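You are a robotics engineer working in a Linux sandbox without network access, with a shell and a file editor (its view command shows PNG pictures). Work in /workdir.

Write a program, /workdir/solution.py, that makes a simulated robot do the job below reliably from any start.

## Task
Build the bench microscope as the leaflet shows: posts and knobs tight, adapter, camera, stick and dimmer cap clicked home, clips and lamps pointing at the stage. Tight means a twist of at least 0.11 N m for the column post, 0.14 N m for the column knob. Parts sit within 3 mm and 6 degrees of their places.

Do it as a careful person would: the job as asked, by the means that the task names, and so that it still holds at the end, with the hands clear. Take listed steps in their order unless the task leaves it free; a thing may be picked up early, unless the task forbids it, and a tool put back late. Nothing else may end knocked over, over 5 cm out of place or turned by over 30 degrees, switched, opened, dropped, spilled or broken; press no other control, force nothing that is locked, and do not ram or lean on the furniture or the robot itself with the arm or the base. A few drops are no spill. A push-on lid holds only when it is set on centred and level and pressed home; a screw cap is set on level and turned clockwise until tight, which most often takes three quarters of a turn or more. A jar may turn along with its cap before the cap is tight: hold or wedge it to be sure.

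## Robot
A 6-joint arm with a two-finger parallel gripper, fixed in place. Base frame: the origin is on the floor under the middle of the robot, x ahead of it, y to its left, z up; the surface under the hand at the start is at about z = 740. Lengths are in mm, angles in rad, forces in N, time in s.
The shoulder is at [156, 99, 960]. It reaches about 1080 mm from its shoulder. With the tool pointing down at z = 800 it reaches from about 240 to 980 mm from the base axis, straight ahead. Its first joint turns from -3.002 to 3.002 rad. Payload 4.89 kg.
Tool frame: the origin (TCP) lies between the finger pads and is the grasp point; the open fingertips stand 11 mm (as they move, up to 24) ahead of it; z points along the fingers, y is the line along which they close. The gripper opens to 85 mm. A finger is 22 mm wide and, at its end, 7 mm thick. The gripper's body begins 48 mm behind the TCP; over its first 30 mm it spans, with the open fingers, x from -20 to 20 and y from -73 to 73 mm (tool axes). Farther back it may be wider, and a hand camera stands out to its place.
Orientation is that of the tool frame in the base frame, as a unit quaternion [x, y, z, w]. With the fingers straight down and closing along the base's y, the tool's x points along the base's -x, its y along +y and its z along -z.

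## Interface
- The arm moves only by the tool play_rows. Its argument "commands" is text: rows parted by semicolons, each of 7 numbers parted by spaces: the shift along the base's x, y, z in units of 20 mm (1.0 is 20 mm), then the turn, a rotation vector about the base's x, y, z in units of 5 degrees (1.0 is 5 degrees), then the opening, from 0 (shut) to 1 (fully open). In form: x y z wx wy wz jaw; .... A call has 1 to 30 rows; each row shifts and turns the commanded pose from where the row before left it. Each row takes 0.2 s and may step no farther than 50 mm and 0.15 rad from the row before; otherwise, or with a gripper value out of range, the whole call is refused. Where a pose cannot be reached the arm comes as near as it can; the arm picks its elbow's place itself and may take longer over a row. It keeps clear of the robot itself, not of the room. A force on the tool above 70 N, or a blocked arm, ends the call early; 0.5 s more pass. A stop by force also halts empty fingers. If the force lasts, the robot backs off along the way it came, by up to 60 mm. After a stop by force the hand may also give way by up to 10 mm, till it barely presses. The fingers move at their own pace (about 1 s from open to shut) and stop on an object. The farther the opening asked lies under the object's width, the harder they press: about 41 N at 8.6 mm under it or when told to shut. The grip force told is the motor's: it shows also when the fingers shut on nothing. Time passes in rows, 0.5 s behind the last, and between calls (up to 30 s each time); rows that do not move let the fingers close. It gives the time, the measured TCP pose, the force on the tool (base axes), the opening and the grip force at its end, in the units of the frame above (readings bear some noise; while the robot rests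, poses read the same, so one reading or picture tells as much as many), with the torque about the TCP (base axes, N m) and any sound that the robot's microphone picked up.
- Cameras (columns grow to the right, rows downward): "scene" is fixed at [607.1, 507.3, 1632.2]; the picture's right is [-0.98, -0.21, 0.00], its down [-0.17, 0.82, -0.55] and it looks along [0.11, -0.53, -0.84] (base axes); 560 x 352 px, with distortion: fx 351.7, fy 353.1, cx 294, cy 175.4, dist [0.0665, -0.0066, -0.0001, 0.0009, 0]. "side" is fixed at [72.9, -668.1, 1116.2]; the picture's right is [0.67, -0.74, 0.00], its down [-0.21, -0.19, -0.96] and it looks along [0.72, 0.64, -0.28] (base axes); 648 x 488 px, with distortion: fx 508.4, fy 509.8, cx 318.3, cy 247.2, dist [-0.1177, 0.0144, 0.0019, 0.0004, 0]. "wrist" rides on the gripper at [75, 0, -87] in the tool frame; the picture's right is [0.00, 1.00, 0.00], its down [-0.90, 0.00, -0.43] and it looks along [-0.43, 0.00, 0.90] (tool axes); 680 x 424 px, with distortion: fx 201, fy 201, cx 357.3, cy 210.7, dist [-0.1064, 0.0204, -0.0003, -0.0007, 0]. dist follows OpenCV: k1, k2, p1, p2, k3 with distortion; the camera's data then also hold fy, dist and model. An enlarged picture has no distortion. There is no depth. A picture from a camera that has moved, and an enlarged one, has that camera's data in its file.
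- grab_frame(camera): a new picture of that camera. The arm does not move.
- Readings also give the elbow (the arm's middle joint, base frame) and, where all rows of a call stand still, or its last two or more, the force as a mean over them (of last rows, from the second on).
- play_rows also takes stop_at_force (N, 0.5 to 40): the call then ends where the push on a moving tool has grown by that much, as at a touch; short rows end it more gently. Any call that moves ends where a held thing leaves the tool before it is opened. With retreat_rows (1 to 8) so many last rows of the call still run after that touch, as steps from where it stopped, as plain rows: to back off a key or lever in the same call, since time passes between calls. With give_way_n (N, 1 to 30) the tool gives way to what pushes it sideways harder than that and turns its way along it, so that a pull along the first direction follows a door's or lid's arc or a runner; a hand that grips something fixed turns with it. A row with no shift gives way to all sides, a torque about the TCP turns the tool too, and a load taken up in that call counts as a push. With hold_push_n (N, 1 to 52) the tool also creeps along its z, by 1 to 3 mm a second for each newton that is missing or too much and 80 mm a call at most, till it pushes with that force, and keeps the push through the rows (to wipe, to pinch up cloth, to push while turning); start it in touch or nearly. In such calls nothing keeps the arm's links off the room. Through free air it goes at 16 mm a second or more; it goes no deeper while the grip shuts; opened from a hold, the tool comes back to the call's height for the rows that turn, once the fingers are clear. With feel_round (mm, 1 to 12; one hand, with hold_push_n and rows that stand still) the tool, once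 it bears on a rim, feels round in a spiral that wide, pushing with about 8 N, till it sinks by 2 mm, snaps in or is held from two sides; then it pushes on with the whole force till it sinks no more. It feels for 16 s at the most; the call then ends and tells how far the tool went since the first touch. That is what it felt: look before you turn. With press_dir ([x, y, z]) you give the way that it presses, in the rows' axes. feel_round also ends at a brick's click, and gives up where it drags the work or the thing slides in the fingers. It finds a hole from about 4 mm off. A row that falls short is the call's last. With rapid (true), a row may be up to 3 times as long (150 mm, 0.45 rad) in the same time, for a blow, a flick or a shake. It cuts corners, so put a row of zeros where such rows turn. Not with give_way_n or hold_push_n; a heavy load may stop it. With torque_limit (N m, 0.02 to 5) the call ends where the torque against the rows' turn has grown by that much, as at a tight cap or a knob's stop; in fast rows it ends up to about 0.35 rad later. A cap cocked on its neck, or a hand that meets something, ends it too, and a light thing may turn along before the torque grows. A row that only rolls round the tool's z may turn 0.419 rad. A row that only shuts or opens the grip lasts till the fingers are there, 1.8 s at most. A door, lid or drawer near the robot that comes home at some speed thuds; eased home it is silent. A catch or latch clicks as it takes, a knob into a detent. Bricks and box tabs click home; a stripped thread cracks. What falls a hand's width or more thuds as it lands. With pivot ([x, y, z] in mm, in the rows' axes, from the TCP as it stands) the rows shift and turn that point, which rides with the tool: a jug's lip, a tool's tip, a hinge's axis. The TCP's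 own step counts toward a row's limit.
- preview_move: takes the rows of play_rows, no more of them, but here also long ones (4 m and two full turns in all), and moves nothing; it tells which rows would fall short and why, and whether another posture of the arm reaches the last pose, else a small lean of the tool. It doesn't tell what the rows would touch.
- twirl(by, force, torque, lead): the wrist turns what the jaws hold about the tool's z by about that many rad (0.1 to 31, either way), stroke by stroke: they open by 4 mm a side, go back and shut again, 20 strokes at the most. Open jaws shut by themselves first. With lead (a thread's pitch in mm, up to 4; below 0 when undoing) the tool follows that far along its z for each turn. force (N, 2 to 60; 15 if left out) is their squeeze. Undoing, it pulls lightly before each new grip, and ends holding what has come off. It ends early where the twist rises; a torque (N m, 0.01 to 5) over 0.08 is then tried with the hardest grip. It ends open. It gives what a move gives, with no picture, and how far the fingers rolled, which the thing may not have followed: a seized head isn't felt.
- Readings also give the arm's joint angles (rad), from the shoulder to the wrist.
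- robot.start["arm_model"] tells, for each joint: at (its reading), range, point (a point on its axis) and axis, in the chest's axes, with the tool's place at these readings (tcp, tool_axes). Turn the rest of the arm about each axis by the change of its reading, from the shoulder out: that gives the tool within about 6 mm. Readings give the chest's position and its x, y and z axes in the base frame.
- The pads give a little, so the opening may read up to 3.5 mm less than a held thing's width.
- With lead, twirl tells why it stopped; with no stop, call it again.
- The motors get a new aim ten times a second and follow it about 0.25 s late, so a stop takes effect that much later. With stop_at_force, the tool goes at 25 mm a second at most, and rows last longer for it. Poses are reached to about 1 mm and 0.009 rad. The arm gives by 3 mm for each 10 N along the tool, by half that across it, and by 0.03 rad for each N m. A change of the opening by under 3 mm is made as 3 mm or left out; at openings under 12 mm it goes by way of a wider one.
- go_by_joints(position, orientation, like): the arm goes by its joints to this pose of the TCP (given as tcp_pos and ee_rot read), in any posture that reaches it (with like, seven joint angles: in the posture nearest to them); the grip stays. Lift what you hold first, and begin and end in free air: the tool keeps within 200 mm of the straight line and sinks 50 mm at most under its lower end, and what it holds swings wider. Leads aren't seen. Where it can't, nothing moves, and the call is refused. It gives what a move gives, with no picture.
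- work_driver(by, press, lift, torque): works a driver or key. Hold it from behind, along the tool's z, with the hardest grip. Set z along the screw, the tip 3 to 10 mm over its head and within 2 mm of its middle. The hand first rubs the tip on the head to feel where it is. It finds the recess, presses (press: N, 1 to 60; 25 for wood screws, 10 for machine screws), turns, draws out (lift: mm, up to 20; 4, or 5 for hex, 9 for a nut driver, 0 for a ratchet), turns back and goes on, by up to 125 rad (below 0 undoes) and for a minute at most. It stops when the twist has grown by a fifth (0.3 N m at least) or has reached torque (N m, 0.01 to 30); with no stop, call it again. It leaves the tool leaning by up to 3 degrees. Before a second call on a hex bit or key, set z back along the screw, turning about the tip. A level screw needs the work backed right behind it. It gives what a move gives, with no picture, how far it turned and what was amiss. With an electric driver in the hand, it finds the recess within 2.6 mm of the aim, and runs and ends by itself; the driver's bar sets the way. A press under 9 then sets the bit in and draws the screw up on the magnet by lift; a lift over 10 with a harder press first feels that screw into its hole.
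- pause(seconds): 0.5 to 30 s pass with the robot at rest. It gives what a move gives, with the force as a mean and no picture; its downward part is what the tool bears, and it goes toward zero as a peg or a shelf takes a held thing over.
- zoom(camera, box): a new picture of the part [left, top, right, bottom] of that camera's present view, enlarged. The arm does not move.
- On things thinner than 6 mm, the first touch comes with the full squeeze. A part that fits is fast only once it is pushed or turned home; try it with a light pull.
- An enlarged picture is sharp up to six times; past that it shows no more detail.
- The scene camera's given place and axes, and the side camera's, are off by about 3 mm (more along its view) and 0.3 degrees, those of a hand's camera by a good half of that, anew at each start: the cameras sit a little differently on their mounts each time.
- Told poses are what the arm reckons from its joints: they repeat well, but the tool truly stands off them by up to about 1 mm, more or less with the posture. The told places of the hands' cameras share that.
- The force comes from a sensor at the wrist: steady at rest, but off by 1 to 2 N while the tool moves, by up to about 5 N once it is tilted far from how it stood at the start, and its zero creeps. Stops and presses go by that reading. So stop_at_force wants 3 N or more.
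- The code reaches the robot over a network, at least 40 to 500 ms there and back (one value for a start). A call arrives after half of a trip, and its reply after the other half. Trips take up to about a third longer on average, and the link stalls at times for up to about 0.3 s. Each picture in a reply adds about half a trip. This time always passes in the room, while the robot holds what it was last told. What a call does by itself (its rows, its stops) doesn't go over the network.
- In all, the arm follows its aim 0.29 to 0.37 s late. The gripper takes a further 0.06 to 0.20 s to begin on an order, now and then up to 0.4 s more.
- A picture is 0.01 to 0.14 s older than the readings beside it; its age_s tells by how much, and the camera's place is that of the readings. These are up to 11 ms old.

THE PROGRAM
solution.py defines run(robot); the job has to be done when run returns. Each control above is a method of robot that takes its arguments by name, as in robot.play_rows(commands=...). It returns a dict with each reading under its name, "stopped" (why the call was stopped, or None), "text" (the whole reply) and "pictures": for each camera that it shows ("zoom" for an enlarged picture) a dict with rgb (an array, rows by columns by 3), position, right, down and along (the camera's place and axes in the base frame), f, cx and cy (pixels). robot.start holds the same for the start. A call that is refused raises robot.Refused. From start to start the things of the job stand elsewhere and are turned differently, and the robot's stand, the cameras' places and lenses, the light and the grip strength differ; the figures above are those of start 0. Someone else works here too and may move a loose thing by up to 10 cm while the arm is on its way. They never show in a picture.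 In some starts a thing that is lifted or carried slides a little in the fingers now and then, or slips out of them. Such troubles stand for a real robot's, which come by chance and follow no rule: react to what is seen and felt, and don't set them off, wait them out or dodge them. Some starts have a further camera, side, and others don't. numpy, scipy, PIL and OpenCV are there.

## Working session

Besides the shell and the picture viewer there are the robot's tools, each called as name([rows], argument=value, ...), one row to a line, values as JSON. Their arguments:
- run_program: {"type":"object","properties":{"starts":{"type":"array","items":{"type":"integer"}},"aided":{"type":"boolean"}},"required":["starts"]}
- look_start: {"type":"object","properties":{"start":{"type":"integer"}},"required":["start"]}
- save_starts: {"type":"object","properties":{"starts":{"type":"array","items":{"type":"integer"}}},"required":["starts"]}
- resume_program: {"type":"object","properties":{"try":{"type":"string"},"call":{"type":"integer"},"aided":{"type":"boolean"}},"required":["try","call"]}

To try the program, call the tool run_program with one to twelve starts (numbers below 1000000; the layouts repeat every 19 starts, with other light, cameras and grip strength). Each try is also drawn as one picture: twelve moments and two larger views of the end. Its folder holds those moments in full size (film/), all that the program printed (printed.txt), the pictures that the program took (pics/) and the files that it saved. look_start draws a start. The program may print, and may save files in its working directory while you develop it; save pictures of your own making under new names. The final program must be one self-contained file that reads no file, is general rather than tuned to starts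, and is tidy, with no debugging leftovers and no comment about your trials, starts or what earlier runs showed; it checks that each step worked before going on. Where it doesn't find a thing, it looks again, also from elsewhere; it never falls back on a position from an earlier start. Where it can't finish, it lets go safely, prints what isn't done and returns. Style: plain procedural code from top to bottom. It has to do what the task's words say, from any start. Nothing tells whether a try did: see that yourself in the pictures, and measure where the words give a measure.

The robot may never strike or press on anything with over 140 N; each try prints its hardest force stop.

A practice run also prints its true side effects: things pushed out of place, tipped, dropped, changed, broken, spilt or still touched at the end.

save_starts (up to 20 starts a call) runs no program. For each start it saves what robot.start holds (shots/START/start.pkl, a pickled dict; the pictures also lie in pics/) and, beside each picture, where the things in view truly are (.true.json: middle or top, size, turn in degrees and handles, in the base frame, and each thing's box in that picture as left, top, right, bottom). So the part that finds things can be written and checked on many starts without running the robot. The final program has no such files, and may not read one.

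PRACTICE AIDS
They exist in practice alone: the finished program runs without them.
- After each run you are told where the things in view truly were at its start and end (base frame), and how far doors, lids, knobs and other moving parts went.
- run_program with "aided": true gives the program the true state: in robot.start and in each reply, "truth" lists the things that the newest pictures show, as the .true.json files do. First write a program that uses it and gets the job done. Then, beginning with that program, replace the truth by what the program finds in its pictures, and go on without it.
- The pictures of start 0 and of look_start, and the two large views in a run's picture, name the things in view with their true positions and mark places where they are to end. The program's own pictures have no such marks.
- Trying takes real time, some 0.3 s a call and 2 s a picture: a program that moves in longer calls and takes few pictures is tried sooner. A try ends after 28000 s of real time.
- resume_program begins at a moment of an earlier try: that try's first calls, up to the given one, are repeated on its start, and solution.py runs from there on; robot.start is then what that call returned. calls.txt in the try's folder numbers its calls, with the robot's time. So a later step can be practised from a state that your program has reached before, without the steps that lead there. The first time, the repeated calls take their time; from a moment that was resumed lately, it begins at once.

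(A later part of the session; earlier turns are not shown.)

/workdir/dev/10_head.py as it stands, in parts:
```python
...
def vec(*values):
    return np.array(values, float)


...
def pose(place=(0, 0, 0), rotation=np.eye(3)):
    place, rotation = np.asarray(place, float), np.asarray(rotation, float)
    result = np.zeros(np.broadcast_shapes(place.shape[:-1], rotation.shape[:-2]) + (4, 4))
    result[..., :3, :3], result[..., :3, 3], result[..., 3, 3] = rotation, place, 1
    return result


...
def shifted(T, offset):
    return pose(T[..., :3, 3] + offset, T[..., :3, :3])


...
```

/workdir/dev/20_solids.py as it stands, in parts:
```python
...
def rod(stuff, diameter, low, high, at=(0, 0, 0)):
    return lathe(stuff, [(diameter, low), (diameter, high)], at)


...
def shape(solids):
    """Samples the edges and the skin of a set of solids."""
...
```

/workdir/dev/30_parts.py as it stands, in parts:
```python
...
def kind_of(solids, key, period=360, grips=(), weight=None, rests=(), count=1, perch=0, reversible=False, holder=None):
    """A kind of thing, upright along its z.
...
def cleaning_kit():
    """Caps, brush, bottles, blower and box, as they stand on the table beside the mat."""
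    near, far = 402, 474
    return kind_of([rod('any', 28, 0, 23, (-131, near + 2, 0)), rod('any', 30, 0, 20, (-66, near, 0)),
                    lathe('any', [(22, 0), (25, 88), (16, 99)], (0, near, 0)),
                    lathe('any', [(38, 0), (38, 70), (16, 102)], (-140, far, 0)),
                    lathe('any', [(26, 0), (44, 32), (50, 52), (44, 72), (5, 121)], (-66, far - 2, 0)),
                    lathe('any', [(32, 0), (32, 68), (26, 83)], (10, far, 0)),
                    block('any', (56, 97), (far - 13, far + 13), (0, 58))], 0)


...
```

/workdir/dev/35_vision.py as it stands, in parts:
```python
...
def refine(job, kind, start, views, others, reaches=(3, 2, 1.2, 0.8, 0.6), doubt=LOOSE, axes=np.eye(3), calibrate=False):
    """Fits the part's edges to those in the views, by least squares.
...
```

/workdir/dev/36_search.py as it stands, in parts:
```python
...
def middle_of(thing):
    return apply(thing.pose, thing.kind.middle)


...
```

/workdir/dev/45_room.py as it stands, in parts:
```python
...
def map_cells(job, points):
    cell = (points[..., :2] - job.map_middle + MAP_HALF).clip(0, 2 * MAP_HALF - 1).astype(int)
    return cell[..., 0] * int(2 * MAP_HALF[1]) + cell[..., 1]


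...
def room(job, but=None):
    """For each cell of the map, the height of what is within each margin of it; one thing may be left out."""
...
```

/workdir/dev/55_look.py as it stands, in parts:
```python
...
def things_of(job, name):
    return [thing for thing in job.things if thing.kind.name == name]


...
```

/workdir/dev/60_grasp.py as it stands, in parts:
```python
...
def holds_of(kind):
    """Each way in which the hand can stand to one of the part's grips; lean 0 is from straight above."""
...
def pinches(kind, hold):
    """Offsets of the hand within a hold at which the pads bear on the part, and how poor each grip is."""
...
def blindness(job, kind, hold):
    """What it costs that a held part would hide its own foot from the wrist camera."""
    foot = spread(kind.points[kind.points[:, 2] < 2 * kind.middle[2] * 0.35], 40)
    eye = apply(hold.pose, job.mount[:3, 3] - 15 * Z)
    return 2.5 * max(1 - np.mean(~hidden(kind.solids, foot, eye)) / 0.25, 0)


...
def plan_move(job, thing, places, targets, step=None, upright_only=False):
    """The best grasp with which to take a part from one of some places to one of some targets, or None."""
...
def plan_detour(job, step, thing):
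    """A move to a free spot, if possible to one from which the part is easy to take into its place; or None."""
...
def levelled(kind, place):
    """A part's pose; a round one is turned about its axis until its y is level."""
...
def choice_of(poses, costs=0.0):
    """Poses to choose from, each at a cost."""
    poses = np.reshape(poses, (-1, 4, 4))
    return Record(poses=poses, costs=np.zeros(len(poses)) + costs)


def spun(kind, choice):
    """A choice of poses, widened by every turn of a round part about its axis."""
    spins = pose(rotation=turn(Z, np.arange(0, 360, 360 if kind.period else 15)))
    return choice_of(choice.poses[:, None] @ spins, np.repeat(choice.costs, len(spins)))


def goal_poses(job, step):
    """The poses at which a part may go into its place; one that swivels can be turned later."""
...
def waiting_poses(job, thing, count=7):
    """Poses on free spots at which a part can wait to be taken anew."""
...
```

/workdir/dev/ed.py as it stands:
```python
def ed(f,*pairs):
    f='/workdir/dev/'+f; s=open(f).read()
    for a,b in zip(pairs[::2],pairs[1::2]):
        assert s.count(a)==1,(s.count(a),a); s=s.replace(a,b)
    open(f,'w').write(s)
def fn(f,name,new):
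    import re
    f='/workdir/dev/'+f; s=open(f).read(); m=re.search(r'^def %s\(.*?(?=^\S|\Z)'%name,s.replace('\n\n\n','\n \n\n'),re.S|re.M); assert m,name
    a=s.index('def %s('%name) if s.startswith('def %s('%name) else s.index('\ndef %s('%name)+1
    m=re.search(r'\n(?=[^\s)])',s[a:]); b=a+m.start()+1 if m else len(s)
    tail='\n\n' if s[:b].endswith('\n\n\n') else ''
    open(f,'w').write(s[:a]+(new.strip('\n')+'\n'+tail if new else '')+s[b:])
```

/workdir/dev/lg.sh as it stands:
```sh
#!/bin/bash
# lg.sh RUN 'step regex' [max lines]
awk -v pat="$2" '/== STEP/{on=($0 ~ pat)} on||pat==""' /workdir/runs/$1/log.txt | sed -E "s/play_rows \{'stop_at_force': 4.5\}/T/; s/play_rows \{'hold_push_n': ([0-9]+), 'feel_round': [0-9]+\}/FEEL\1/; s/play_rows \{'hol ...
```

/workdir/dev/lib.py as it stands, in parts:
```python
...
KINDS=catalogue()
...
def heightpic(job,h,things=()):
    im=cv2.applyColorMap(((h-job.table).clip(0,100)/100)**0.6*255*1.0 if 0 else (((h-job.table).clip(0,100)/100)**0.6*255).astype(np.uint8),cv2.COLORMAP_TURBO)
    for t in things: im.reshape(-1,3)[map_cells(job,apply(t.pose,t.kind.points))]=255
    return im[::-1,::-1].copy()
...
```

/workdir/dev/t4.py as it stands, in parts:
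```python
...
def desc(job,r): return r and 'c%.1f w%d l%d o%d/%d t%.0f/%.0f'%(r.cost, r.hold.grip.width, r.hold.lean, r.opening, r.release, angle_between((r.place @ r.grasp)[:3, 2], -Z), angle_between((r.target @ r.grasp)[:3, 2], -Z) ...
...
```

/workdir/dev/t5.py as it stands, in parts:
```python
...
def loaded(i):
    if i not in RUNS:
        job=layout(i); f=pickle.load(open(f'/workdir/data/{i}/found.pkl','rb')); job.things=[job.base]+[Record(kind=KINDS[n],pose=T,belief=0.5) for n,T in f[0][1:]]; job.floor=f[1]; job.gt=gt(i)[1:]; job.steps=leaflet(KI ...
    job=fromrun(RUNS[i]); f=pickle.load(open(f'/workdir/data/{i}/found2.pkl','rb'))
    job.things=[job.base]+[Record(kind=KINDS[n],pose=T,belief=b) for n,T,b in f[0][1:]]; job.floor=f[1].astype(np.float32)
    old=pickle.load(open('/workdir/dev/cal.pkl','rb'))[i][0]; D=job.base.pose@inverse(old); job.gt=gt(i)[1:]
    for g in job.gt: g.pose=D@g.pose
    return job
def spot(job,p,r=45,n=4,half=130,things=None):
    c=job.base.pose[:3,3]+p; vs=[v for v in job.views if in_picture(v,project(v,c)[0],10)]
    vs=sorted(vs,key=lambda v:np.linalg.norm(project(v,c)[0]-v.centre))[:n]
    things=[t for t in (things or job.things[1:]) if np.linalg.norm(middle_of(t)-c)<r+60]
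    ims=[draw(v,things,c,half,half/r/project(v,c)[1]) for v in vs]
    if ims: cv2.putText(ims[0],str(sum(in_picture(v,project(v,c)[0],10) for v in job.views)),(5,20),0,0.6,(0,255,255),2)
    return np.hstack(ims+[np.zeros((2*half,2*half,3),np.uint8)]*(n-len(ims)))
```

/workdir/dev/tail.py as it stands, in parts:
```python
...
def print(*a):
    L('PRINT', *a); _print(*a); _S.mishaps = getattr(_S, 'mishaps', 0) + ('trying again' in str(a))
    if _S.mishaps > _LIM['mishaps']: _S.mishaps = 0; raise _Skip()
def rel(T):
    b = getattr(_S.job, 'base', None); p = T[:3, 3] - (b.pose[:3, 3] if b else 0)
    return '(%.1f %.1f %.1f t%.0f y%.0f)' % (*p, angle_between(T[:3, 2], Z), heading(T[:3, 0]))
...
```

```bash
cd /workdir/dev; export OMP_NUM_THREADS=1 OPENBLAS_NUM_THREADS=1
(python t4.py 0 1 2 3 4 5 6 7 8 9 > /tmp/t4a.txt 2>&1 & python t4.py 10 11 12 13 14 15 16 17 18 > /tmp/t4b.txt 2>&1; wait); cat /tmp/t4a.txt /tmp/t4b.txt | cut -c1-230
```

```text
L0 71s
   stage clip (-75 301 -10 t94 y100) | [direct None] park c6.7 w0 l105 o11/11 t18/19(-71 -145 -12 t90 y44) | c12.9 w13 l322 o23/23 t53/38 8s
   side lamp (120 -365 -16 t92 y-82) | [direct None] park c12.8 w18 l75 o24/28 t17/15(-5 -249 -9 t90 y-120) | c12.7 w18 l60 o28/54 t30/60 | adjust 75 c4.3 w16 l0 o26/26 t0/0 10s
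   zoom lens (181 -340 -12 t83 y-22) | [direct None] park c4.7 w32 l105 o42/42 t22/22(84 170 -2 t83 y-0) | c4.3 w42 l45 o52/52 t38/45 10s
L1 57s
   stage clip (-135 336 -10 t110 y-41) | [direct None] park c8.2 w0 l97 o11/11 t21/12(-54 -200 -12 t90 y4) | c11.4 w13 l322 o23/23 t53/38 3s
   stage clip (-86 200 -9 t96 y107) | [direct None] park c6.5 w0 l82 o11/11 t7/3(-58 -206 -12 t90 y24) | c13.3 w13 l322 o23/23 t53/38 4s
L2 39s
L3 53s
   stage clip (-130 255 -9 t96 y162) | [direct None] park c5.5 w0 l270 o11/11 t8/4(-26 -226 -12 t90 y24) | c13.0 w13 l322 o23/23 t53/38 7s
L4 55s
   stage clip (-61 311 -11 t90 y127) | [direct None] park c5.8 w0 l277 o11/11 t2/3(-67 -245 -12 t90 y44) | c10.3 w13 l330 o23/23 t60/30 2s
   stage clip (-128 276 -7 t115 y71) | [direct None] park c9.5 w6 l277 o16/16 t32/8(-43 -225 -12 t90 y-144) | c10.3 w13 l330 o23/23 t60/30 1s
L5 52s
   stage clip (-153 231 -11 t91 y78) | c15.1 w13 l322 o23/23 t54/38 | adjust 135 c4.3 w13 l0 o23/23 t0/0 0s
L6 54s
   stage clip (-34 366 -19 t90 y-90) | [direct None] park c5.5 w0 l105 o11/11 t3/19(-70 -200 -12 t90 y-76) | c10.8 w13 l330 o23/23 t60/30 2s
   stage clip (-18 269 -11 t91 y-130) | [direct 18.5] park c5.3 w0 l277 o11/11 t3/3(-91 -173 -12 t90 y44) | c13.3 w13 l322 o23/23 t53/38 6s
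L7 63s
   stage clip (-144 271 -11 t91 y66) | [direct None] park c8.2 w6 l270 o16/16 t3/4(-57 -169 -12 t90 y-36) | c10.4 w13 l330 o23/23 t60/30 2s
   stage clip (7 306 -11 t92 y-153) | [direct None] park c4.9 w0 l277 o11/11 t3/3(-63 -257 -12 t90 y44) | c12.9 w13 l322 o23/23 t53/38 8s
   column knob (31 354 -17 t72 y39) | [direct 20.2] park c4.5 w28 l270 o38/38 t18/18(-21 242 -8 t72 y-160) | c7.8 w28 l330 o38/38 t42/30 | adjust 0 c5.2 w28 l0 o38/38 t0/0 14s
L8 46s
   stage clip (-138 335 -11 t107 y-34) | [direct None] park c6.5 w0 l270 o11/11 t30/4(-15 -159 -12 t90 y144) | c13.3 w13 l322 o23/23 t53/38 5s
L9 58s
   column knob (-6 361 -17 t72 y104) | [direct None] park c5.3 w28 l270 o38/38 t18/18(27 166 -8 t72 y180) | c7.8 w28 l330 o38/38 t42/30 | adjust 0 c5.2 w28 l0 o38/38 t0/0 14s
L10 68s
   stage clip (-75 311 -6 t103 y127) | [direct None] park c7.1 w0 l97 o11/11 t17/12(-1 255 -12 t90 y-56) | c13.4 w13 l330 o23/23 t60/30 | adjust 165 c4.1 w13 l0 o23/23 t0/0 8s
   side lamp (150 -339 -7 t99 y-130) | [direct None] park c10.6 w18 l240 o28/28 t25/33(-32 208 -9 t90 y-40) | c13.0 w18 l330 o28/54 t60/30 9s
L11 59s
   stage clip (-86 345 -14 t100 y28) | [direct None] park c7.1 w0 l75 o11/11 t13/11(125 63 -12 t90 y-144) | c10.5 w13 l330 o23/23 t60/30 2s
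   stage clip (-73 216 -12 t89 y166) | [direct None] park c6.8 w31 l270 o41/41 t3/4(-60 -207 -12 t90 y-16) | c13.3 w13 l322 o23/23 t53/38 6s
L12 52s
   stage clip (-98 209 -10 t93 y142) | [direct None] park c8.6 w10 l277 o20/20 t11/8(-74 -206 -12 t90 y24) | c11.3 w13 l330 o23/23 t60/30 4s
L13 76s
   stage clip (-68 368 5 t179 y-62) | [direct None] park c12.2 w6 l150 o16/16 t31/60(18 -250 -12 t90 y-156) | [direct 17.7] park c5.0 w0 l277 o11/11 t3/3(-23 -241 -12 t90 y44) | c10.4 w13 l330 o23/23 t60/30 10s
   column knob (-27 401 -3 t179 y-170) | [direct None] NONE 26s
L14 62s
   stage clip (-42 290 -11 t91 y-86) | [direct None] park c8.1 w0 l97 o11/11 t5/12(-77 -229 -12 t90 y-96) | c10.6 w13 l330 o23/23 t60/30 1s
   stage clip (-135 272 -11 t91 y152) | [direct None] park c7.0 w0 l67 o11/11 t17/18(-89 -221 -12 t90 y-56) | c13.4 w13 l322 o23/23 t53/38 4s
L15 48s
   stage clip (-152 284 -11 t89 y100) | [direct 16.2] park c5.2 w0 l82 o11/11 t5/3(-65 -225 -12 t90 y-96) | c10.6 w13 l330 o23/23 t60/30 2s
   zoom lens (189 -57 -6 t89 y-82) | [direct None] park c5.7 w42 l105 o52/52 t16/22(72 -198 -2 t83 y-0) | c4.4 w42 l45 o52/52 t38/45 10s
L16 66s
   stage clip (-144 303 -19 t91 y-24) | [direct None] park c7.6 w0 l142 o11/11 t33/57(-14 312 -12 t90 y-116) | c11.0 w13 l330 o23/23 t60/30 7s
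   spacer tube (250 22 -13 t90 y115) | [direct None] park c2.8 w26 l90 o36/36 t0/0(6 -282 -5 t90 y-40) | c5.8 w26 l60 o36/36 t30/60 17s
L17 68s
   stage clip (-48 282 -12 t88 y-87) | [direct None] park c11.3 w10 l82 o20/20 t5/8(59 -213 -12 t90 y-56) | c11.8 w13 l322 o23/23 t53/38 2s
   column knob (89 392 -2 t179 y-169) | [direct None] park c9.0 w28 l240 o38/38 t59/30(78 174 -4 t90 y90) | c11.3 w28 l60 o38/38 t33/60 | adjust 0 c5.2 w28 l0 o38/38 t0/0 31s
L18 56s
   stage clip (-87 372 -21 t84 y-65) | [direct 17.3] park c5.8 w0 l105 o11/11 t7/19(-30 260 -12 t90 y4) | c10.2 w13 l330 o23/23 t60/30 2s
   stage clip (-126 274 -11 t91 y163) | [direct None] park c5.0 w0 l82 o11/11 t2/3(-30 260 -12 t90 y4) | c10.7 w13 l330 o23/23 t60/30 3s
```

```bash
cd /workdir/dev; export OMP_NUM_THREADS=1 OPENBLAS_NUM_THREADS=1
./lg.sh 018_start32 'STEP 1[12] ' 40 170 | head -60
cat > e.py <<'E'
from t5 import *
job=loaded(13)
print(job.rel(job.things[1].pose), job.rel(job.slabs[0].pose))
a=spot(job,vec(-27,401,-10),70,4,160)
job=loaded(17)
print(job.rel(job.things[1].pose), job.rel(job.slabs[0].pose))
b=spot(job,vec(89,392,-10),70,4,160)
cv2.imwrite('/tmp/a.png',np.vstack([a,b]))
E
python e.py
```

```text
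c504 p138 == STEP 11 column knob cpu 89 real 1440 mem 265
c510 p141 inspect True 0.72 (-56.4 270.2 -17.9 t0 y-10) moved 0.4 
c510 p141 plan 0.2s cost 2.8 w28 lean 0 open 38/38 tilt 0/0 at [ 0. 0. 36.1] to (68.0 -30.0 94.0 t0 y-45)
c518 p142 picked w 28.0 last look q0.86 s1.00 [0. 0.3 0. ] err [-0.1 0. -0.5]
c521 p143 grip ok w 28.0 0.81 0.37 0.40 0.33 0.47 [0.1 0. 0.2] [-0. -0.2 0. ]
c526 p144 grip ok w 28.0 0.77 0.31 0.46 0.41 0.42 [-0. 0.1 -0. ] [-0. -0.1 -0. ]
c527 p145 sighted e0.93 s0.23 [0.5 0.1 0. ]
c531 p145 T [ 69. -30.6 133.3] F [2.7, -1.1, -2.5] w 28.0
c531 p145 sink True off [ 0.5 -0.5 3.5] F [ 2.7 -1.1 -2.5]
c532 p145 twirl {'by': 30, 'torque': 0.2, 'lead': 1} [ 67.7 -30. 132.2] F [0.2, 0.1, -0.4] w 41.2 [18.151]
c533 p145 twirl {'by': 30, 'torque': 0.2, 'lead': 1} [ 67.7 -29.9 132.7] F [0.5, 0.4, -0.7] w 41.2 the twist at the wrist rose to the torque asked for [0.489]
c539 p147 inspect True 0.80 (69.2 -29.4 94.2 t0 y43) moved 1.3 misfit 1.3 0.2 0.0 0.0
c539 p147 == STEP 12 column knob cpu 90 real 1635 mem 265
c545 p150 inspect True 0.65 (-26.4 400.8 -2.5 t180 y177) moved 0.4 
c545 p150 plan 0.1s None
c545 p150 plan 9.1s cost 6.1 w28 lean 345 open 38/38 tilt 15/15 at [-3.5 3.5 35.3] to (68.0 30.0 94.0 t0 y15)
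c545 p150 plan 0.0s None
c545 p150 plan 3.5s cost 8.6 w28 lean 330 open 38/38 tilt 42/30 at [ 8.8 -0. 34.8] to (68.0 30.0 94.0 t0 y165)
c545 p150 plan 0.0s None
c545 p150 plan 3.3s cost 8.6 w28 lean 330 open 38/38 tilt 42/30 at [ 8.8 -0. 34.8] to (68.0 30.0 94.0 t0 y165)
c545 p150 plan 0.0s None
c545 p150 plan 3.2s cost 8.6 w28 lean 45 open 38/38 tilt 27/45 at [13.4 0. 32.3] to (68.0 30.0 94.0 t0 y0)
c545 p150 plan 0.0s None
c545 p150 plan 2.9s cost 8.7 w28 lean 45 open 38/38 tilt 27/45 at [13.4 0. 32.3] to (68.0 30.0 94.0 t0 y0)
c545 p150 plan 0.0s None
c545 p150 plan 2.7s cost 8.7 w28 lean 330 open 38/38 tilt 42/30 at [ 8.8 -0. 34.8] to (68.0 30.0 94.0 t0 y165)
c545 p150 plan 0.0s None
c545 p150 plan 2.2s cost 8.7 w28 lean 330 open 38/38 tilt 42/30 at [ 8.8 -0. 34.8] to (68.0 30.0 94.0 t0 y165)
c545 p150 plan 0.0s None
c545 p150 plan 1.9s cost 8.7 w28 lean 330 open 38/38 tilt 42/30 at [ 8.8 -0. 34.8] to (68.0 30.0 94.0 t0 y165)
c545 p150 plan 0.0s None
c545 p150 plan 0.7s cost 9.6 w20 lean 150 open 30/30 tilt 30/60 at [ 8.3 4.8 -15.7] to (28.0 -221.6 -4.0 t90 y-170)
c550 p151 T [-19.1 396.5 59.1] F [1.3, -1.0, -0.3] w 30.8
c550 p151 PRINT column knob: something is in the way of the fingers at the column knob; trying again
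c601 p176 STOCK cpu 6 cap:0.82 plate:0.90 clip:0.80 clip:0.73 post:0.73 post:0.72 tube:0.87 tube:0.86 lamp:0.73 lamp:0.67 arm:0.76 knob:0.80 knob:0.61 camera:0.58 monitor
c607 p179 inspect True 0.67 (-26.6 400.8 -2.9 t179 y177) moved 0.6 
c607 p179 plan 0.1s None
c607 p179 plan 9.0s cost 6.1 w28 lean 345 open 38/38 tilt 15/15 at [-3.5 3.5 35.3] to (68.0 30.0 94.0 t0 y15)
c607 p179 plan 0.0s None
c607 p179 plan 3.4s cost 8.6 w28 lean 330 open 38/38 tilt 42/30 at [ 8.8 -0. 34.8] to (68.0 30.0 94.0 t0 y165)
(13.6 1.3 -26.0 t0.0 y-0) (14.3 0.0 -18.0 t0.0 y0)
(14.5 0.9 -26.0 t0.0 y-0) (15.6 -0.3 -18.0 t0.0 y0)
```

View /tmp/a.png

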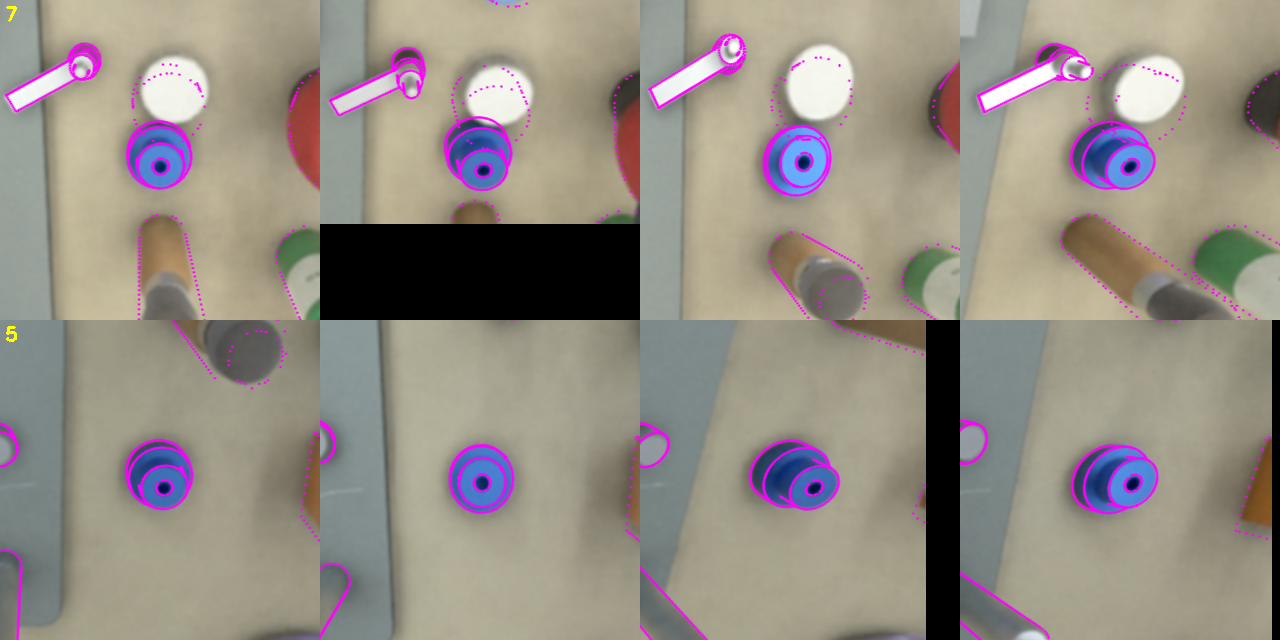

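```bash
cd /workdir/dev; ./lg.sh 018_start32 'STEP 12 ' 200 170 | grep -v 'plan 0.0s None\|cost 8.[67]' | sed -n 5,60p
```

```text
c545 p150 plan 0.7s cost 9.6 w20 lean 150 open 30/30 tilt 30/60 at [ 8.3 4.8 -15.7] to (28.0 -221.6 -4.0 t90 y-170)
c550 p151 T [-19.1 396.5 59.1] F [1.3, -1.0, -0.3] w 30.8
c550 p151 PRINT column knob: something is in the way of the fingers at the column knob; trying again
c601 p176 STOCK cpu 6 cap:0.82 plate:0.90 clip:0.80 clip:0.73 post:0.73 post:0.72 tube:0.87 tube:0.86 lamp:0.73 lamp:0.67 arm:0.76 knob:0.80 knob:0.61 camera:0.58 monitor
c607 p179 inspect True 0.67 (-26.6 400.8 -2.9 t179 y177) moved 0.6 
c607 p179 plan 0.1s None
c607 p179 plan 9.0s cost 6.1 w28 lean 345 open 38/38 tilt 15/15 at [-3.5 3.5 35.3] to (68.0 30.0 94.0 t0 y15)
c607 p179 plan 0.6s cost 10.8 w20 lean 150 open 30/30 tilt 30/60 at [ -9.2 2.5 -15.7] to (32.0 -213.6 -4.0 t90 y-170)
c615 p180 picked w 19.6 last look q0.66 s1.00 [ 0.1 -0. 0. ] err [ 0.9 0. -0.1]
c618 p181 grip ok w 19.6 0.67 0.30 0.35 0.31 0.29 [-0.4 0.1 -0.2] [ 0. 0.6 -0. ]
c623 p182 grip ok w 19.6 0.66 0.71 0.31 0.32 0.35 [0.4 0.1 0.1] [ 0. -0.4 -0. ]
c625 p182 T [ 34.7 -229.3 2.8] F [1.9, -0.8, -2.4] w 19.6
c635 p185 inspect True 0.68 (33.3 -213.0 -4.6 t90 y-170) moved 2.0 
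c635 p185 plan 0.1s cost 13.8 w28 lean 60 open 38/38 tilt 33/60 at [18.7 -5. 29.8] to (68.0 30.0 94.0 t0 y30)
c643 p186 picked w 28.0 last look q0.75 s1.00 [-0.4 -0.9 -0. ] err [-0.6 0. -0.2]
c646 p187 grip ok w 28.0 0.83 0.46 0.58 0.56 0.52 [-0.3 0.2 -0.4] [0. 0. 0.]
c651 p188 grip ok w 28.0 0.92 0.66 0.71 0.50 0.68 [-0.1 -0. -0.3] [-0. 0. -0.]
c652 p189 sighted e0.82 s0.24 [ 0.7 0.3 -0. ]
c657 p189 T [ 86.4 35.1 126.2] F [0.2, -1.1, -0.6] w 27.6
c657 p189 sink True off [0.3 0.3 1.9] F [ 0.2 -1.1 -0.6]
c664 p191 inspect True 0.81 (69.1 30.6 97.5 t0 y29) moved 3.7 misfit 1.2 3.5 0.0 0.0
c664 p191 plan 0.6s cost 4.0 w28 lean 0 open 38/38 tilt 0/0 at [ 0. 0. 38.6] to (69.1 30.6 94.0 t0 y0)
c672 p192 picked w 27.6 last look q0.72 s1.00 [-0.2 0.2 0.1] err [0.3 0. 0.1]
c673 p192 T [ 68.5 30.7 136.5] F [1.0, 0.6, 0.3] w 27.6
c673 p192 sink True off [-0.8 0. 3.7] F [1. 0.6 0.3]
c674 p192 twirl {'by': 30, 'torque': 0.2, 'lead': 1} [ 68.1 29.7 135.3] F [0.5, 1.3, 0.0] w 41.2 the twist at the wrist rose to the torque asked for [18.186]
c680 p194 inspect True 0.66 (68.9 30.7 94.5 t0 y19) moved 0.5 misfit 1.1 0.5 0.0 0.0
```

```bash
cd /workdir/dev; export OMP_NUM_THREADS=1 OPENBLAS_NUM_THREADS=1
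cat > e.py <<'E'
from t5 import *
import itertools
jobs={i:loaded(i) for i in (0,2,5,8,11,13,15,17,18)}
for name,at in (('white',(-66,402)),('other',(-131,404))):
    res={}
    for d,h in itertools.product((24,26,28,30),(14,17,20,23,26)):
        k=kind_of([rod('any',d,0,h)],0,0); k.name='c'; out=[]
        for i,job in jobs.items():
            f=refine(job,k,shifted(job.slabs[0].pose,vec(*at,-8)),job.views,[],(8,5,3,2,1.2),vec(8,8,.01,.01,.01,.01)); out.append((f.edges,*(f.pose[:2,3]-job.slabs[0].pose[:2,3])))
        res[d,h]=np.array(out)
    best=sorted(res,key=lambda k:-res[k][:,0].mean())[:3]; print(name,[(b,res[b][:,0].mean().round(2)) for b in best]); print(res[best[0]].round(1).T)
E
python e.py
```

```text
white [((28, 14), np.float64(0.53)), ((28, 17), np.float64(0.42)), ((26, 14), np.float64(0.39))]
[[ 7.000e-01  2.000e-01  7.000e-01  7.000e-01  7.000e-01  3.000e-01
   2.000e-01  7.000e-01  7.000e-01]
 [-6.530e+01 -6.610e+01 -6.510e+01 -6.510e+01 -6.600e+01 -6.950e+01
  -6.380e+01 -6.570e+01 -6.610e+01]
 [ 4.021e+02  4.027e+02  4.025e+02  4.021e+02  4.021e+02  4.056e+02
   4.011e+02  4.020e+02  4.017e+02]]
other [((24, 23), np.float64(0.65)), ((24, 26), np.float64(0.55)), ((24, 20), np.float64(0.55))]
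[[ 7.000e-01  7.000e-01  6.000e-01  7.000e-01  7.000e-01  7.000e-01
   7.000e-01  2.000e-01  8.000e-01]
 [-1.298e+02 -1.302e+02 -1.298e+02 -1.295e+02 -1.307e+02 -1.293e+02
  -1.289e+02 -1.301e+02 -1.307e+02]
 [ 4.030e+02  4.028e+02  4.034e+02  4.030e+02  4.030e+02  4.030e+02
   4.027e+02  4.051e+02  4.025e+02]]
```

```bash
cd /workdir/dev; export OMP_NUM_THREADS=1 OPENBLAS_NUM_THREADS=1
cat > e.py <<'E'
from ed import *
ed('30_parts.py',"[rod('any', 28, 0, 23, (-131, near + 2, 0)), rod('any', 30, 0, 20, (-66, near, 0)),","[rod('any', 25, 0, 23, (-130, near + 1, 0)), rod('any', 28, 0, 14, (-66, near, 0)),")
E
python e.py; python t5.py 13 17; cat > e.py <<'E'
from t4 import *
job=loaded(13); job.views=None
th=max(things_of(job,'column knob'),key=lambda t:t.pose[1,3]); job.step=step=job.steps[12]
t0=time.time(); p=plan_detour(job,step,th); print(desc(job,p),time.time()-t0)
p=plan_move(job,th,choice_of(levelled(th.kind,th.pose)),spun(th.kind,choice_of(shifted(th.pose,vec(0,-200,8))))); print(desc(job,p))
c=map_cells(job,middle_of(th)); h=job.floor; r,cc=divmod(c,h.shape[1])
im=heightpic(job,np.maximum(h,room(job,th)[:,0].reshape(h.shape)),[th])[::-1,::-1][r-120:r+120,cc-120:cc+120][::-1,::-1]
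cv2.imwrite('/tmp/a.png',cv2.resize(im,None,fx=3,fy=3,interpolation=0))
# clip 42
job=loaded(3); job.views=None; k=KINDS['stage clip']; th=[t for t in things_of(job,'stage clip') if t.pose[2,2]<.5][0]; job.step=step=job.steps[2]
full=k.grips
for g in full:
    k.grips=[g]; k.pinches={}
    sp=waiting_poses(job,th); p=plan_move(job,th,sp,goal_poses(job,step),step); print(g.width,desc(job,p), p and p.grasp[:3,3].round(1))
    p=plan_move(job,th,choice_of(th.pose),goal_poses(job,step),step); print('   direct',desc(job,p))
E
python e.py
```

```text
13 36s min 0.51 26 
17 24s min 0.50 26 clip rack 633 176 b0.67 @[  42. -333.  -13.]
c11.4 w20 l150 o30/30 t31/60 12.261809825897217
c5.8 w20 l180 o30/30 t1/1
13 c11.6 w13 l322 o23/23 t53/38 [ 0.  17.9 41.5]
   direct None
10 None None
   direct None
6 None None
   direct None
42 None None
   direct None
31 None None
   direct None
0.8 None None
   direct None
```

```bash
cd /workdir/dev; export OMP_NUM_THREADS=1 OPENBLAS_NUM_THREADS=1
cat > e.py <<'E'
from t4 import *
job=loaded(3); job.views=None; k=KINDS['stage clip']; th=[t for t in things_of(job,'stage clip') if t.pose[2,2]<.5][0]; job.step=step=job.steps[2]
g=k.grips[3]; k.grips=[g]; print(g.touch)
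for h in holds_of(k)[:48:3]:
    o,c=pinches(k,h); print(h.lean,len(o),c.min(initial=99).round(1),blindness(job,k,h).round(1) if 0 else '')
sp=waiting_poses(job,th)
for a,b in ((sp,sp),(goal_poses(job,step),goal_poses(job,step))):
    print(desc(job,plan_move(job,th,a,b,step)))
E
python e.py
```

```text
[[14.5  -1.   19.05]
 [14.5  -1.   20.55]
 [14.5   1.   19.05]
 [14.5   1.   20.55]]
0.0 144 3.8 
22.5 148 3.8 
45.0 148 3.8 
67.5 148 3.8 
90.0 148 3.8 
112.5 148 3.8 
135.0 148 3.8 
157.5 148 3.8 
180.0 144 3.8 
202.5 148 3.8 
225.0 148 3.8 
247.5 148 3.8 
270.0 148 3.8 
292.5 148 3.8 
315.0 148 3.8 
337.5 148 3.8 
c14.5 w42 l315 o52/52 t45/45
c5.7 w42 l352 o52/52 t8/8
```

```bash
cd /workdir/dev; for s in 30 31 32 33 34 35 36 37; do echo "-- $s"; ./lg.sh 018_start$s 'STEP [23] ' 400 150 | awk '/STEP 4/{exit} {print}' | grep -E 'STEP|PRINT|sink|SLIP|picked|misfit' | cut -d' ' -f3- | cut -c1-110; done 2>&1 | head -150
```

```text
-- 30
== STEP 2 stage clip cpu 45 real 334 mem 267
picked w 0.8 last look q0.71 s1.00 [-0.1 0.2 -0. ] err [-0.1 0. 0.1]
picked w 12.7 last look q0.71 s1.00 [ 0.5 -0.8 -0. ] err [-0.4 0. -0.5]
PRINT stage clip: the stage clip slipped out of the fingers; trying again
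picked w 12.7 last look q0.73 s1.00 [ 0.2 -0.6 0. ] err [-0.4 0. -0.7]
sink True off [1.1 0. 0.9] F [ 1.7 -0.9 3.4]
inspect True 0.74 (-18.0 -52.1 -9.5 t0 y90) moved 0.6 misfit 0.1 0.5 0.0 -0.2
== STEP 3 stage clip cpu 62 real 548 mem 290
picked w 30.8 last look q0.82 s1.00 [ 0. -0.1 -0. ] err [0.5 0. 0.7]
picked w 12.7 last look q0.75 s1.00 [-0.3 -0. 0. ] err [ 0.2 0. -0.5]
sink True off [ 0.4 0.4 -0.3] F [-1.6 -1.3 1.3]
inspect True 0.80 (-18.0 51.7 -9.7 t0 y-90) moved 0.7 misfit 0.3 0.3 0.0 -0.0
-- 31
== STEP 2 stage clip cpu 45 real 364 mem 264
picked w 12.7 last look q0.84 s0.95 [ 0.2 0.1 -0.1] err [-0.5 0. 0.2]
sink True off [-0. -0.4 0.3] F [ 0.3 0.2 -0.8]
inspect True 0.75 (-18.0 -52.4 -9.8 t0 y90) moved 0.4 misfit 0.4 0.2 0.0 -0.2
== STEP 3 stage clip cpu 46 real 415 mem 264
picked w 10.1 last look q0.70 s1.00 [-0.1 0.2 0. ] err [-0.1 0. 0.1]
picked w 12.7 last look q0.71 s1.00 [ 0.3 -0.4 -0. ] err [-0.5 0. 0.4]
grip SLIP w 12.7 0.31 0.50 0.42 0.50 0.49 [-8.7 0.2 12.7] [-0. 10.5 0. ]
grip SLIP w 12.7 0.48 0.42 0.46 0.40 0.47 [0.2 0.1 0.1] [-0. -0. 0.]
PRINT stage clip: the stage clip has slid too far in the fingers; trying again
grip SLIP w 12.7 0.47 0.39 0.43 0.47 0.44 [0.1 0.1 0. ] [ 0. -0.1 -0. ]
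picked w 12.7 last look q0.56 s1.00 [ 0.4 -0.3 0. ] err [-0.4 0. 0. ]
grip SLIP w 12.7 0.32 0.48 0.29 0.42 0.38 [-12.2 0.3 17.7] [ 0.1 9.5 -0.1]
grip SLIP w 12.7 0.41 0.45 0.44 0.51 0.46 [0.2 0.1 0.2] [ 0. -0. -0.]
PRINT stage clip: the stage clip has slid too far in the fingers; trying again
grip SLIP w 12.7 0.47 0.45 0.46 0.46 0.48 [-0.1 0.1 -0.1] [-0. 0. 0.]
picked w 12.7 last look q0.70 s1.00 [ 0.4 -0.3 0. ] err [-0.1 0. 0.4]
PRINT stage clip: the stage clip slipped out of the fingers; trying again
picked w 12.7 last look q0.50 s1.00 [-0.1 0.1 0. ] err [ 0.7 0. -0.2]
grip SLIP w 12.7 0.36 0.55 0.50 0.54 0.50 [-6.7 0. 11. ] [ 0. 17. -0.]
grip SLIP w 12.7 0.56 0.45 0.55 0.59 0.52 [-0.1 0.1 -0. ] [ 0.1 0.3 -0.1]
PRINT stage clip: the stage clip has slid too far in the fingers; trying again
grip SLIP w 12.7 0.61 0.45 0.57 0.59 0.59 [-0.1 -0. -0.1] [ 0.1 0.3 -0.2]
-- 32
== STEP 2 stage clip cpu 52 real 374 mem 265
picked w 6.0 last look q0.76 s1.00 [-0.2 0.4 0. ] err [0.1 0. 0.4]
picked w 12.8 last look q0.72 s1.00 [-0.5 -0.2 0. ] err [-0.3 0. -0.3]
sink True off [ 0.3 -0.7 -1. ] F [ 1.3 -1.3 -1.7]
inspect True 0.80 (-17.6 -51.7 -9.3 t0 y-162) moved 1.0 misfit 0.6 0.7 0.0 107.5
picked w 12.8 last look q0.84 s0.98 [0.1 0.1 0. ] err [0.3 0. 0. ]
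sink True off [-0.4 -0.9 1.1] F [ 0. -1. -0.2]
inspect True 0.80 (-17.0 -51.4 -10.7 t0 y91) moved 0.8 misfit 1.1 -0.7 0.0 0.5
== STEP 3 stage clip cpu 62 real 526 mem 265
picked w 13.2 last look q0.70 s1.00 [-1. 0.2 -0. ] err [ 0. 0. -0.1]
sink True off [ 0.3 -0.1 -0.5] F [-1.8 -0.1 5.1]
inspect True 0.73 (-16.9 52.5 -9.6 t0 y-89) moved 1.4 misfit 1.2 0.4 0.0 1.0
-- 33
== STEP 2 stage clip cpu 45 real 335 mem 265
picked w 0.8 last look q0.78 s1.00 [ 0.3 -0.1 -0. ] err [ 0.4 0. -0. ]
picked w 12.8 last look q0.69 s1.00 [-0.6 -0.7 -0. ] err [ 0. 0. -0.4]
sink True off [ 0.1 -0.3 0.3] F [-0.2 0.2 7.4]
inspect True 0.74 (-17.2 -52.4 -9.6 t0 y91) moved 1.0 misfit 0.9 0.4 0.0 0.7
== STEP 3 stage clip cpu 47 real 440 mem 265
picked w 0.8 last look q0.80 s1.00 [-0. -0.4 -0. ] err [ 0.1 0. -0.4]
PRINT stage clip: the stage clip slipped out of the fingers; trying again
picked w 12.8 last look q0.75 s1.00 [ 0.3 -0.2 0. ] err [-0.5 0. -0.1]
sink True off [ 0. -0.3 0.4] F [ 0. -0.6 2.3]
inspect True 0.75 (-17.9 51.7 -9.5 t0 y-90) moved 0.6 misfit 0.3 0.5 0.0 0.4
-- 34
== STEP 2 stage clip cpu 45 real 351 mem 265
picked w 13.0 last look q0.59 s1.00 [ 0.2 -0. 0. ] err [-0.5 0. -0.1]
sink True off [-0.1 0.2 0.2] F [ 2.1 -0.3 4.6]
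inspect True 0.75 (-17.1 -51.2 -10.0 t0 y84) moved 2.9 misfit 1.2 0.0 0.0 -6.4
picked w 13.3 last look q0.80 s1.00 [-0.3 -0.4 0.1] err [ 0.1 0. -0.6]
sink True off [-0.5 -0.3 -0. ] F [ 0.9 -0.4 2.8]
inspect True 0.71 (-17.7 -51.4 -9.9 t0 y89) moved 0.8 misfit 0.7 0.1 0.0 -0.6
== STEP 3 stage clip cpu 47 real 435 mem 265
picked w 12.2 last look q0.74 s1.00 [-0.2 0.3 -0. ] err [-0.6 0. 0.2]
PRINT stage clip: the stage clip slipped out of the fingers; trying again
picked w 0.0 last look q0.77 s1.00 [ 0.2 0. -0. ] err [-0.2 0. 0.4]
grip SLIP w 0.0 0.00 0.11 0.09 0.10 0.11 [27.4 -0. 36.1] [ 0. 24.9 0. ]
grip SLIP w 0.0 0.01 0.23 0.23 0.19 0.10 [54. -0. 10.] [ 0. 28.3 0. ]
grip SLIP w 0.0 0.01 0.08 0.07 0.08 0.07 [-50.4 -0.1 56.4] [ 0. -30. 0.]
grip SLIP w 0.0 0.01 0.13 0.14 0.12 0.12 [42.7 0. -8.5] [ 0. 19.9 0. ]
grip SLIP w 0.0 0.01 0.15 0.05 0.14 0.13 [ 49.7 0. -29.8] [-0. 27.5 -0. ]
PRINT stage clip: the stage clip has slid too far in the fingers; trying again
grip SLIP w 0.0 0.10 0.17 0.19 0.19 0.16 [17.4 0.2 19.8] [-0.1 2.6 -0. ]
picked w 13.0 last look q0.71 s1.00 [ 0.1 0.6 -0. ] err [0.1 0. 0.2]
sink True off [0.7 0. 7.1] F [ 1.9 -0.4 9.4]
inspect True 0.65 (-20.4 46.7 5.3 t86 y-80) moved 16.6 misfit 5.8 15.3 86.5 9.9
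picked w 0.7 last look q0.82 s1.00 [-0.3 0.3 0. ] err [0.1 0. 0.7]
PRINT stage clip: the stage clip slipped out of the fingers; trying again
picked w 13.0 last look q0.74 s1.00 [ 0.3 -0.7 0. ] err [ 0.2 0. -0.1]
grip SLIP w 13.0 0.21 0.33 0.26 0.33 0.32 [-8.2 0.2 10.1] [ 0.1 2. -0.1]
grip SLIP w 13.0 0.34 0.29 0.36 0.32 0.26 [0.1 0. 0.1] [ 0. -0.1 -0. ]
sink True off [0.6 0.2 6.4] F [ 2.9 -0.2 8. ]
inspect True 0.68 (-29.7 53.6 0.8 t16 y-91) moved 13.2 misfit 11.8 10.8 15.7 -1.4
picked w 13.3 last look q0.72 s1.00 [-0.2 -0.6 -0. ] err [-0.2 0. -0.3]
sink True off [-0. 0.2 0. ] F [ 1.8 -0.2 0.7]
inspect True 0.76 (-18.0 52.4 -9.9 t0 y-90) moved 0.4 misfit 0.4 0.1 0.0 0.1
-- 35
== STEP 2 stage clip cpu 55 real 342 mem 265
picked w 13.2 last look q0.88 s1.00 [-0.4 0.1 0. ] err [-0.4 0. -0. ]
sink True off [-0.2 -0.4 0.6] F [-0.6 0.3 3.2]
inspect True 0.79 (-17.3 -52.0 -9.5 t0 y90) moved 1.0 misfit 0.8 0.5 0.0 -0.4
== STEP 3 stage clip cpu 57 real 392 mem 265
picked w 0.8 last look q0.73 s1.00 [-0.1 0.1 -0. ] err [-0.6 0. -0.3]
picked w 12.7 last look q0.71 s1.00 [ 0.1 -0.3 0. ] err [ 0.1 0. -0.1]
sink True off [ 0.5 -0.5 1.5] F [1.7 0.9 0.7]
inspect True 0.75 (-17.9 52.0 -9.9 t0 y-91) moved 0.1 misfit 0.1 0.1 0.0 -0.5
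-- 36
== STEP 2 stage clip cpu 40 real 339 mem 265
picked w 12.7 last look q0.86 s0.95 [ 0.1 -0.2 -0.1] err [-0.3 0. -0.5]
sink True off [0.5 0.1 0.2] F [0.2 0.8 3.9]
inspect True 0.75 (-17.8 -52.3 -9.9 t0 y90) moved 0.5 misfit 0.4 0.1 0.0 0.3
== STEP 3 stage clip cpu 41 real 391 mem 265
picked w 0.0 last look q0.75 s1.00 [-0.1 -0.3 -0. ] err [-0.4 0. -0.1]
grip SLIP w 0.0 0.02 0.11 0.09 0.13 0.10 [25.4 0. 26.5] [-0. 27.3 0. ]
grip SLIP w 0.0 0.03 0.05 0.08 0.09 0.08 [42.3 -0. 6.7] [-0. 26.6 -0. ]
grip SLIP w 0.0 0.04 0.14 0.11 0.08 0.13 [32.3 0. -0.4] [ 0. 20.7 0. ]
PRINT stage clip: the stage clip has slid too far in the fingers; trying again
grip SLIP w 0.0 0.16 0.15 0.15 0.13 0.17 [ 0.1 0. -0. ] [ 0. -0.1 -0. ]
picked w 10.1 last look q0.72 s0.91 [-0.1 -0.1 -0. ] err [ 0.6 0. -0.6]
PRINT stage clip: the fingers did not close on the stage clip; trying again
PRINT stage clip: the fingers did not close on the stage clip; trying again
picked w 0.7 last look q0.79 s1.00 [-0.3 -0. -0. ] err [0.1 0. 0. ]
picked w 12.7 last look q0.74 s1.00 [-0.3 -0.5 -0. ] err [ 0. 0. -0.3]
PRINT stage clip: the stage clip slipped out of the fingers; trying again
-- 37
== STEP 2 stage clip cpu 52 real 418 mem 276
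picked w 0.0 last look q0.78 s1.00 [ 0. -0.1 0.1] err [0.4 0. 0.9]
PRINT stage clip: the stage clip slipped out of the fingers; trying again
picked w 0.6 last look q0.81 s1.00 [ 0.1 -0.3 0. ] err [ 0.2 0. -0.4]
picked w 12.8 last look q0.71 s1.00 [ 0.3 -0.1 0. ] err [ 0.5 0. -0.1]
grip SLIP w 12.8 0.45 0.68 0.42 0.36 0.37 [-3.3 0.2 3.5] [ 0.1 2.1 -0.1]
grip SLIP w 12.8 0.61 0.61 0.49 0.40 0.40 [ 0. -0. -0.1] [ 0.1 -0. -0.1]
sink True off [-1.9 0.5 6. ] F [ 2.9 -1. 8.8]
inspect True 0.67 (-21.8 -43.0 6.6 t90 y100) moved 22.7 misfit 9.8 16.6 90.0 10.1
picked w 0.6 last look q0.76 s1.00 [ 0. -0.6 0. ] err [ 0.3 0. -0.3]
grip SLIP w 0.6 0.00 0.31 0.28 0.28 0.26 [11.8 -0.1 25.2] [ 0. 30.7 0. ]
picked w 13.1 last look q0.69 s1.00 [ 0.2 -0.3 0. ] err [ 0.1 0. -0.1]
sink True off [ 0.6 -1.8 -0.4] F [-0.5 -0.6 0.9]
inspect True 0.78 (-17.8 -52.2 -9.6 t0 y90) moved 0.7 misfit 0.3 0.4 0.0 0.4
== STEP 3 stage clip cpu 75 real 860 mem 294
picked w 0.0 last look q0.81 s1.00 [-0.4 -0.3 0. ] err [-0.1 0. -0.2]
grip SLIP w 0.0 0.07 0.44 0.44 0.42 0.42 [ 6.1 0.3 36.4] [ 0.1 12.8 0. ]
picked w 0.6 last look q0.83 s1.00 [-0.3 -0.5 0. ] err [-0.6 0. -0.5]
picked w 12.8 last look q0.76 s1.00 [ 0.1 -1. -0. ] err [-0.4 0. 0.9]
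grip SLIP w 12.8 0.44 0.61 0.39 0.41 0.41 [-2.6 -0.3 0.8] [ 0.2 0.5 -0.2]
grip SLIP w 12.8 0.61 0.50 0.49 0.51 0.45 [ 0.1 -0.1 -0. ] [ 0.1 -0.1 -0.1]
sink False off [-4.9 1.5 -1.3] F [ 7.7 -4.6 0.9]
sink False off [4.6 0.9 6.1] F [-0.2 1. 6.8]
grip SLIP w 12.8 0.29 0.44 0.48 0.31 0.47 [21.1 -0. 4.1] [ 0.1 33.9 -0.1]
PRINT stage clip: the stage clip has slid too far in the fingers; trying again
grip SLIP w 12.8 0.10 0.43 0.44 0.42 0.46 [ 2.6 -0.1 3.9] [-0. -2.1 0.1]
picked w 0.6 last look q0.83 s1.00 [-0.5 0.2 0. ] err [-0.2 0. -0.5]
```

```bash
cd /workdir/dev; for s in 30 31 32 33 34 35 36 37; do awk '/== STEP/{n=$7" "$8} / plan .* cost/{p=$0; sub(/.*cost /,"",p); plans[++k]=p} /picked w 0\.[0-9]/{print FILENAME,$2,$3,$6,"|",last,"|",plans[k]} /inspect True/{last=$7" "$8" "$9" "$10" "$11}' ../runs/018_start$s/log.txt | cut -c9-190; done; for s in 30 31 32 33 34 35 36 37; do awk '/== STEP/{n=$7"_"$8} /picked w/{print n,"pick"} /slipped out/{print n,"drop"}' ../runs/018_start$s/log.txt; done | sed 's/_cpu//' | sort | uniq -c | awk '{a[$2]=a[$2]" "$3"="$1} END{for(k in a)print k,a[k]}'
```

```text
018_start30/log.txt c146 p52 0.8 | (-85.6 345.4 -13.6 t101 y28) | 6.2 w0 lean 90 open 11/11 tilt 13/4 at [ 19.1 -24.3  18.8] to (124.6 63.0 -11.5 t90 y-144)
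018_start33/log.txt c145 p52 0.8 | (-134.2 272.2 -11.5 t90 y153) | 4.4 w0 lean 270 open 11/11 tilt 9/4 at [21.5 24.3 18.8] to (-77.1 -229.2 -11.5 t90 y-96)
018_start33/log.txt c209 p67 0.8 | (-41.7 290.3 -10.9 t90 y-86) | 6.8 w0 lean 67 open 7/11 tilt 18/18 at [13.7 25.2 18.8] to (-89.2 -221.3 -11.5 t90 y-56)
018_start34/log.txt c264 p93 0.0 | (-125.4 137.0 -11.5 t90 y176) | 3.8 w0 lean 270 open 11/11 tilt 9/4 at [28.7 24.3 18.8] to (-53.5 -229.7 -11.5 t90 y24)
018_start34/log.txt c406 p140 0.7 | (-20.4 46.7 5.3 t86 y-80) | 4.0 w0 lean 262 open 11/11 tilt 9/12 at [ 29.7 -25.   18.8] to (-12.8 -236.9 -11.5 t90 y136)
018_start35/log.txt c180 p61 0.8 | (-139.3 301.6 -14.5 t100 y-30) | 4.3 w0 lean 90 open 11/11 tilt 31/4 at [26.3 24.3 18.8] to (-47.2 -256.9 -11.5 t90 y44)
018_start36/log.txt c181 p61 0.0 | (-47.6 281.8 -10.6 t92 y-89) | 7.1 w0 lean 97 open 7/11 tilt 4/12 at [29.7 25.  18.8] to (58.8 -213.3 -11.5 t90 y-56)
018_start36/log.txt c339 p114 0.7 | (48.2 -193.5 -10.9 t90 y-3) | 5.2 w0 lean 75 open 11/11 tilt 11/11 at [20.1 24.1 18.8] to (-25.5 -219.5 -11.5 t90 y4)
018_start37/log.txt c217 p82 0.0 | (-86.6 372.4 -22.4 t81 y-65) | 4.6 w0 lean 90 open 11/11 tilt 21/4 at [21.5 24.3 18.8] to (-34.3 235.8 -11.5 t90 y64)
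018_start37/log.txt c283 p111 0.6 | (-85.4 373.3 -22.7 t81 y-65) | 4.7 w0 lean 97 open 11/11 tilt 14/12 at [24.7 24.4 18.8] to (-34.3 235.8 -11.5 t90 y64)
018_start37/log.txt c355 p128 0.6 | (-21.8 -43.0 6.6 t90 y100) | 3.8 w0 lean 270 open 11/11 tilt 19/4 at [ 26.3 -24.3  18.8] to (-11.4 263.0 -11.5 t90 y-144)
018_start37/log.txt c420 p143 0.0 | (-125.7 274.3 -11.1 t90 y163) | 3.8 w0 lean 90 open 11/11 tilt 7/4 at [23.9 24.3 18.8] to (-29.5 256.5 -11.5 t90 y4)
018_start37/log.txt c503 p177 0.6 | (-125.1 274.2 -11.2 t90 y164) | 3.8 w0 lean 90 open 11/11 tilt 7/4 at [23.9 24.3 18.8] to (-29.5 260.5 -11.5 t90 y4)
018_start37/log.txt c604 p200 0.6 | (-3.7 231.9 -11.3 t90 y86) | 3.6 w0 lean 82 open 11/11 tilt 3/3 at [23.1 25.  18.8] to (-29.5 260.5 -11.5 t90 y4)
ring_light  pick=9
camera  pick=6
lens_arm  pick=8
dimmer_cap  pick=8
side_lamp  drop=1 pick=20
stage_plate  drop=1 pick=9
zoom_lens  pick=9
stage_clip  drop=7 pick=46
column_knob  pick=24
adapter  pick=6
spacer_tube  drop=1 pick=19
stick  pick=6
monitor  drop=1 pick=8
column_post  pick=16
```

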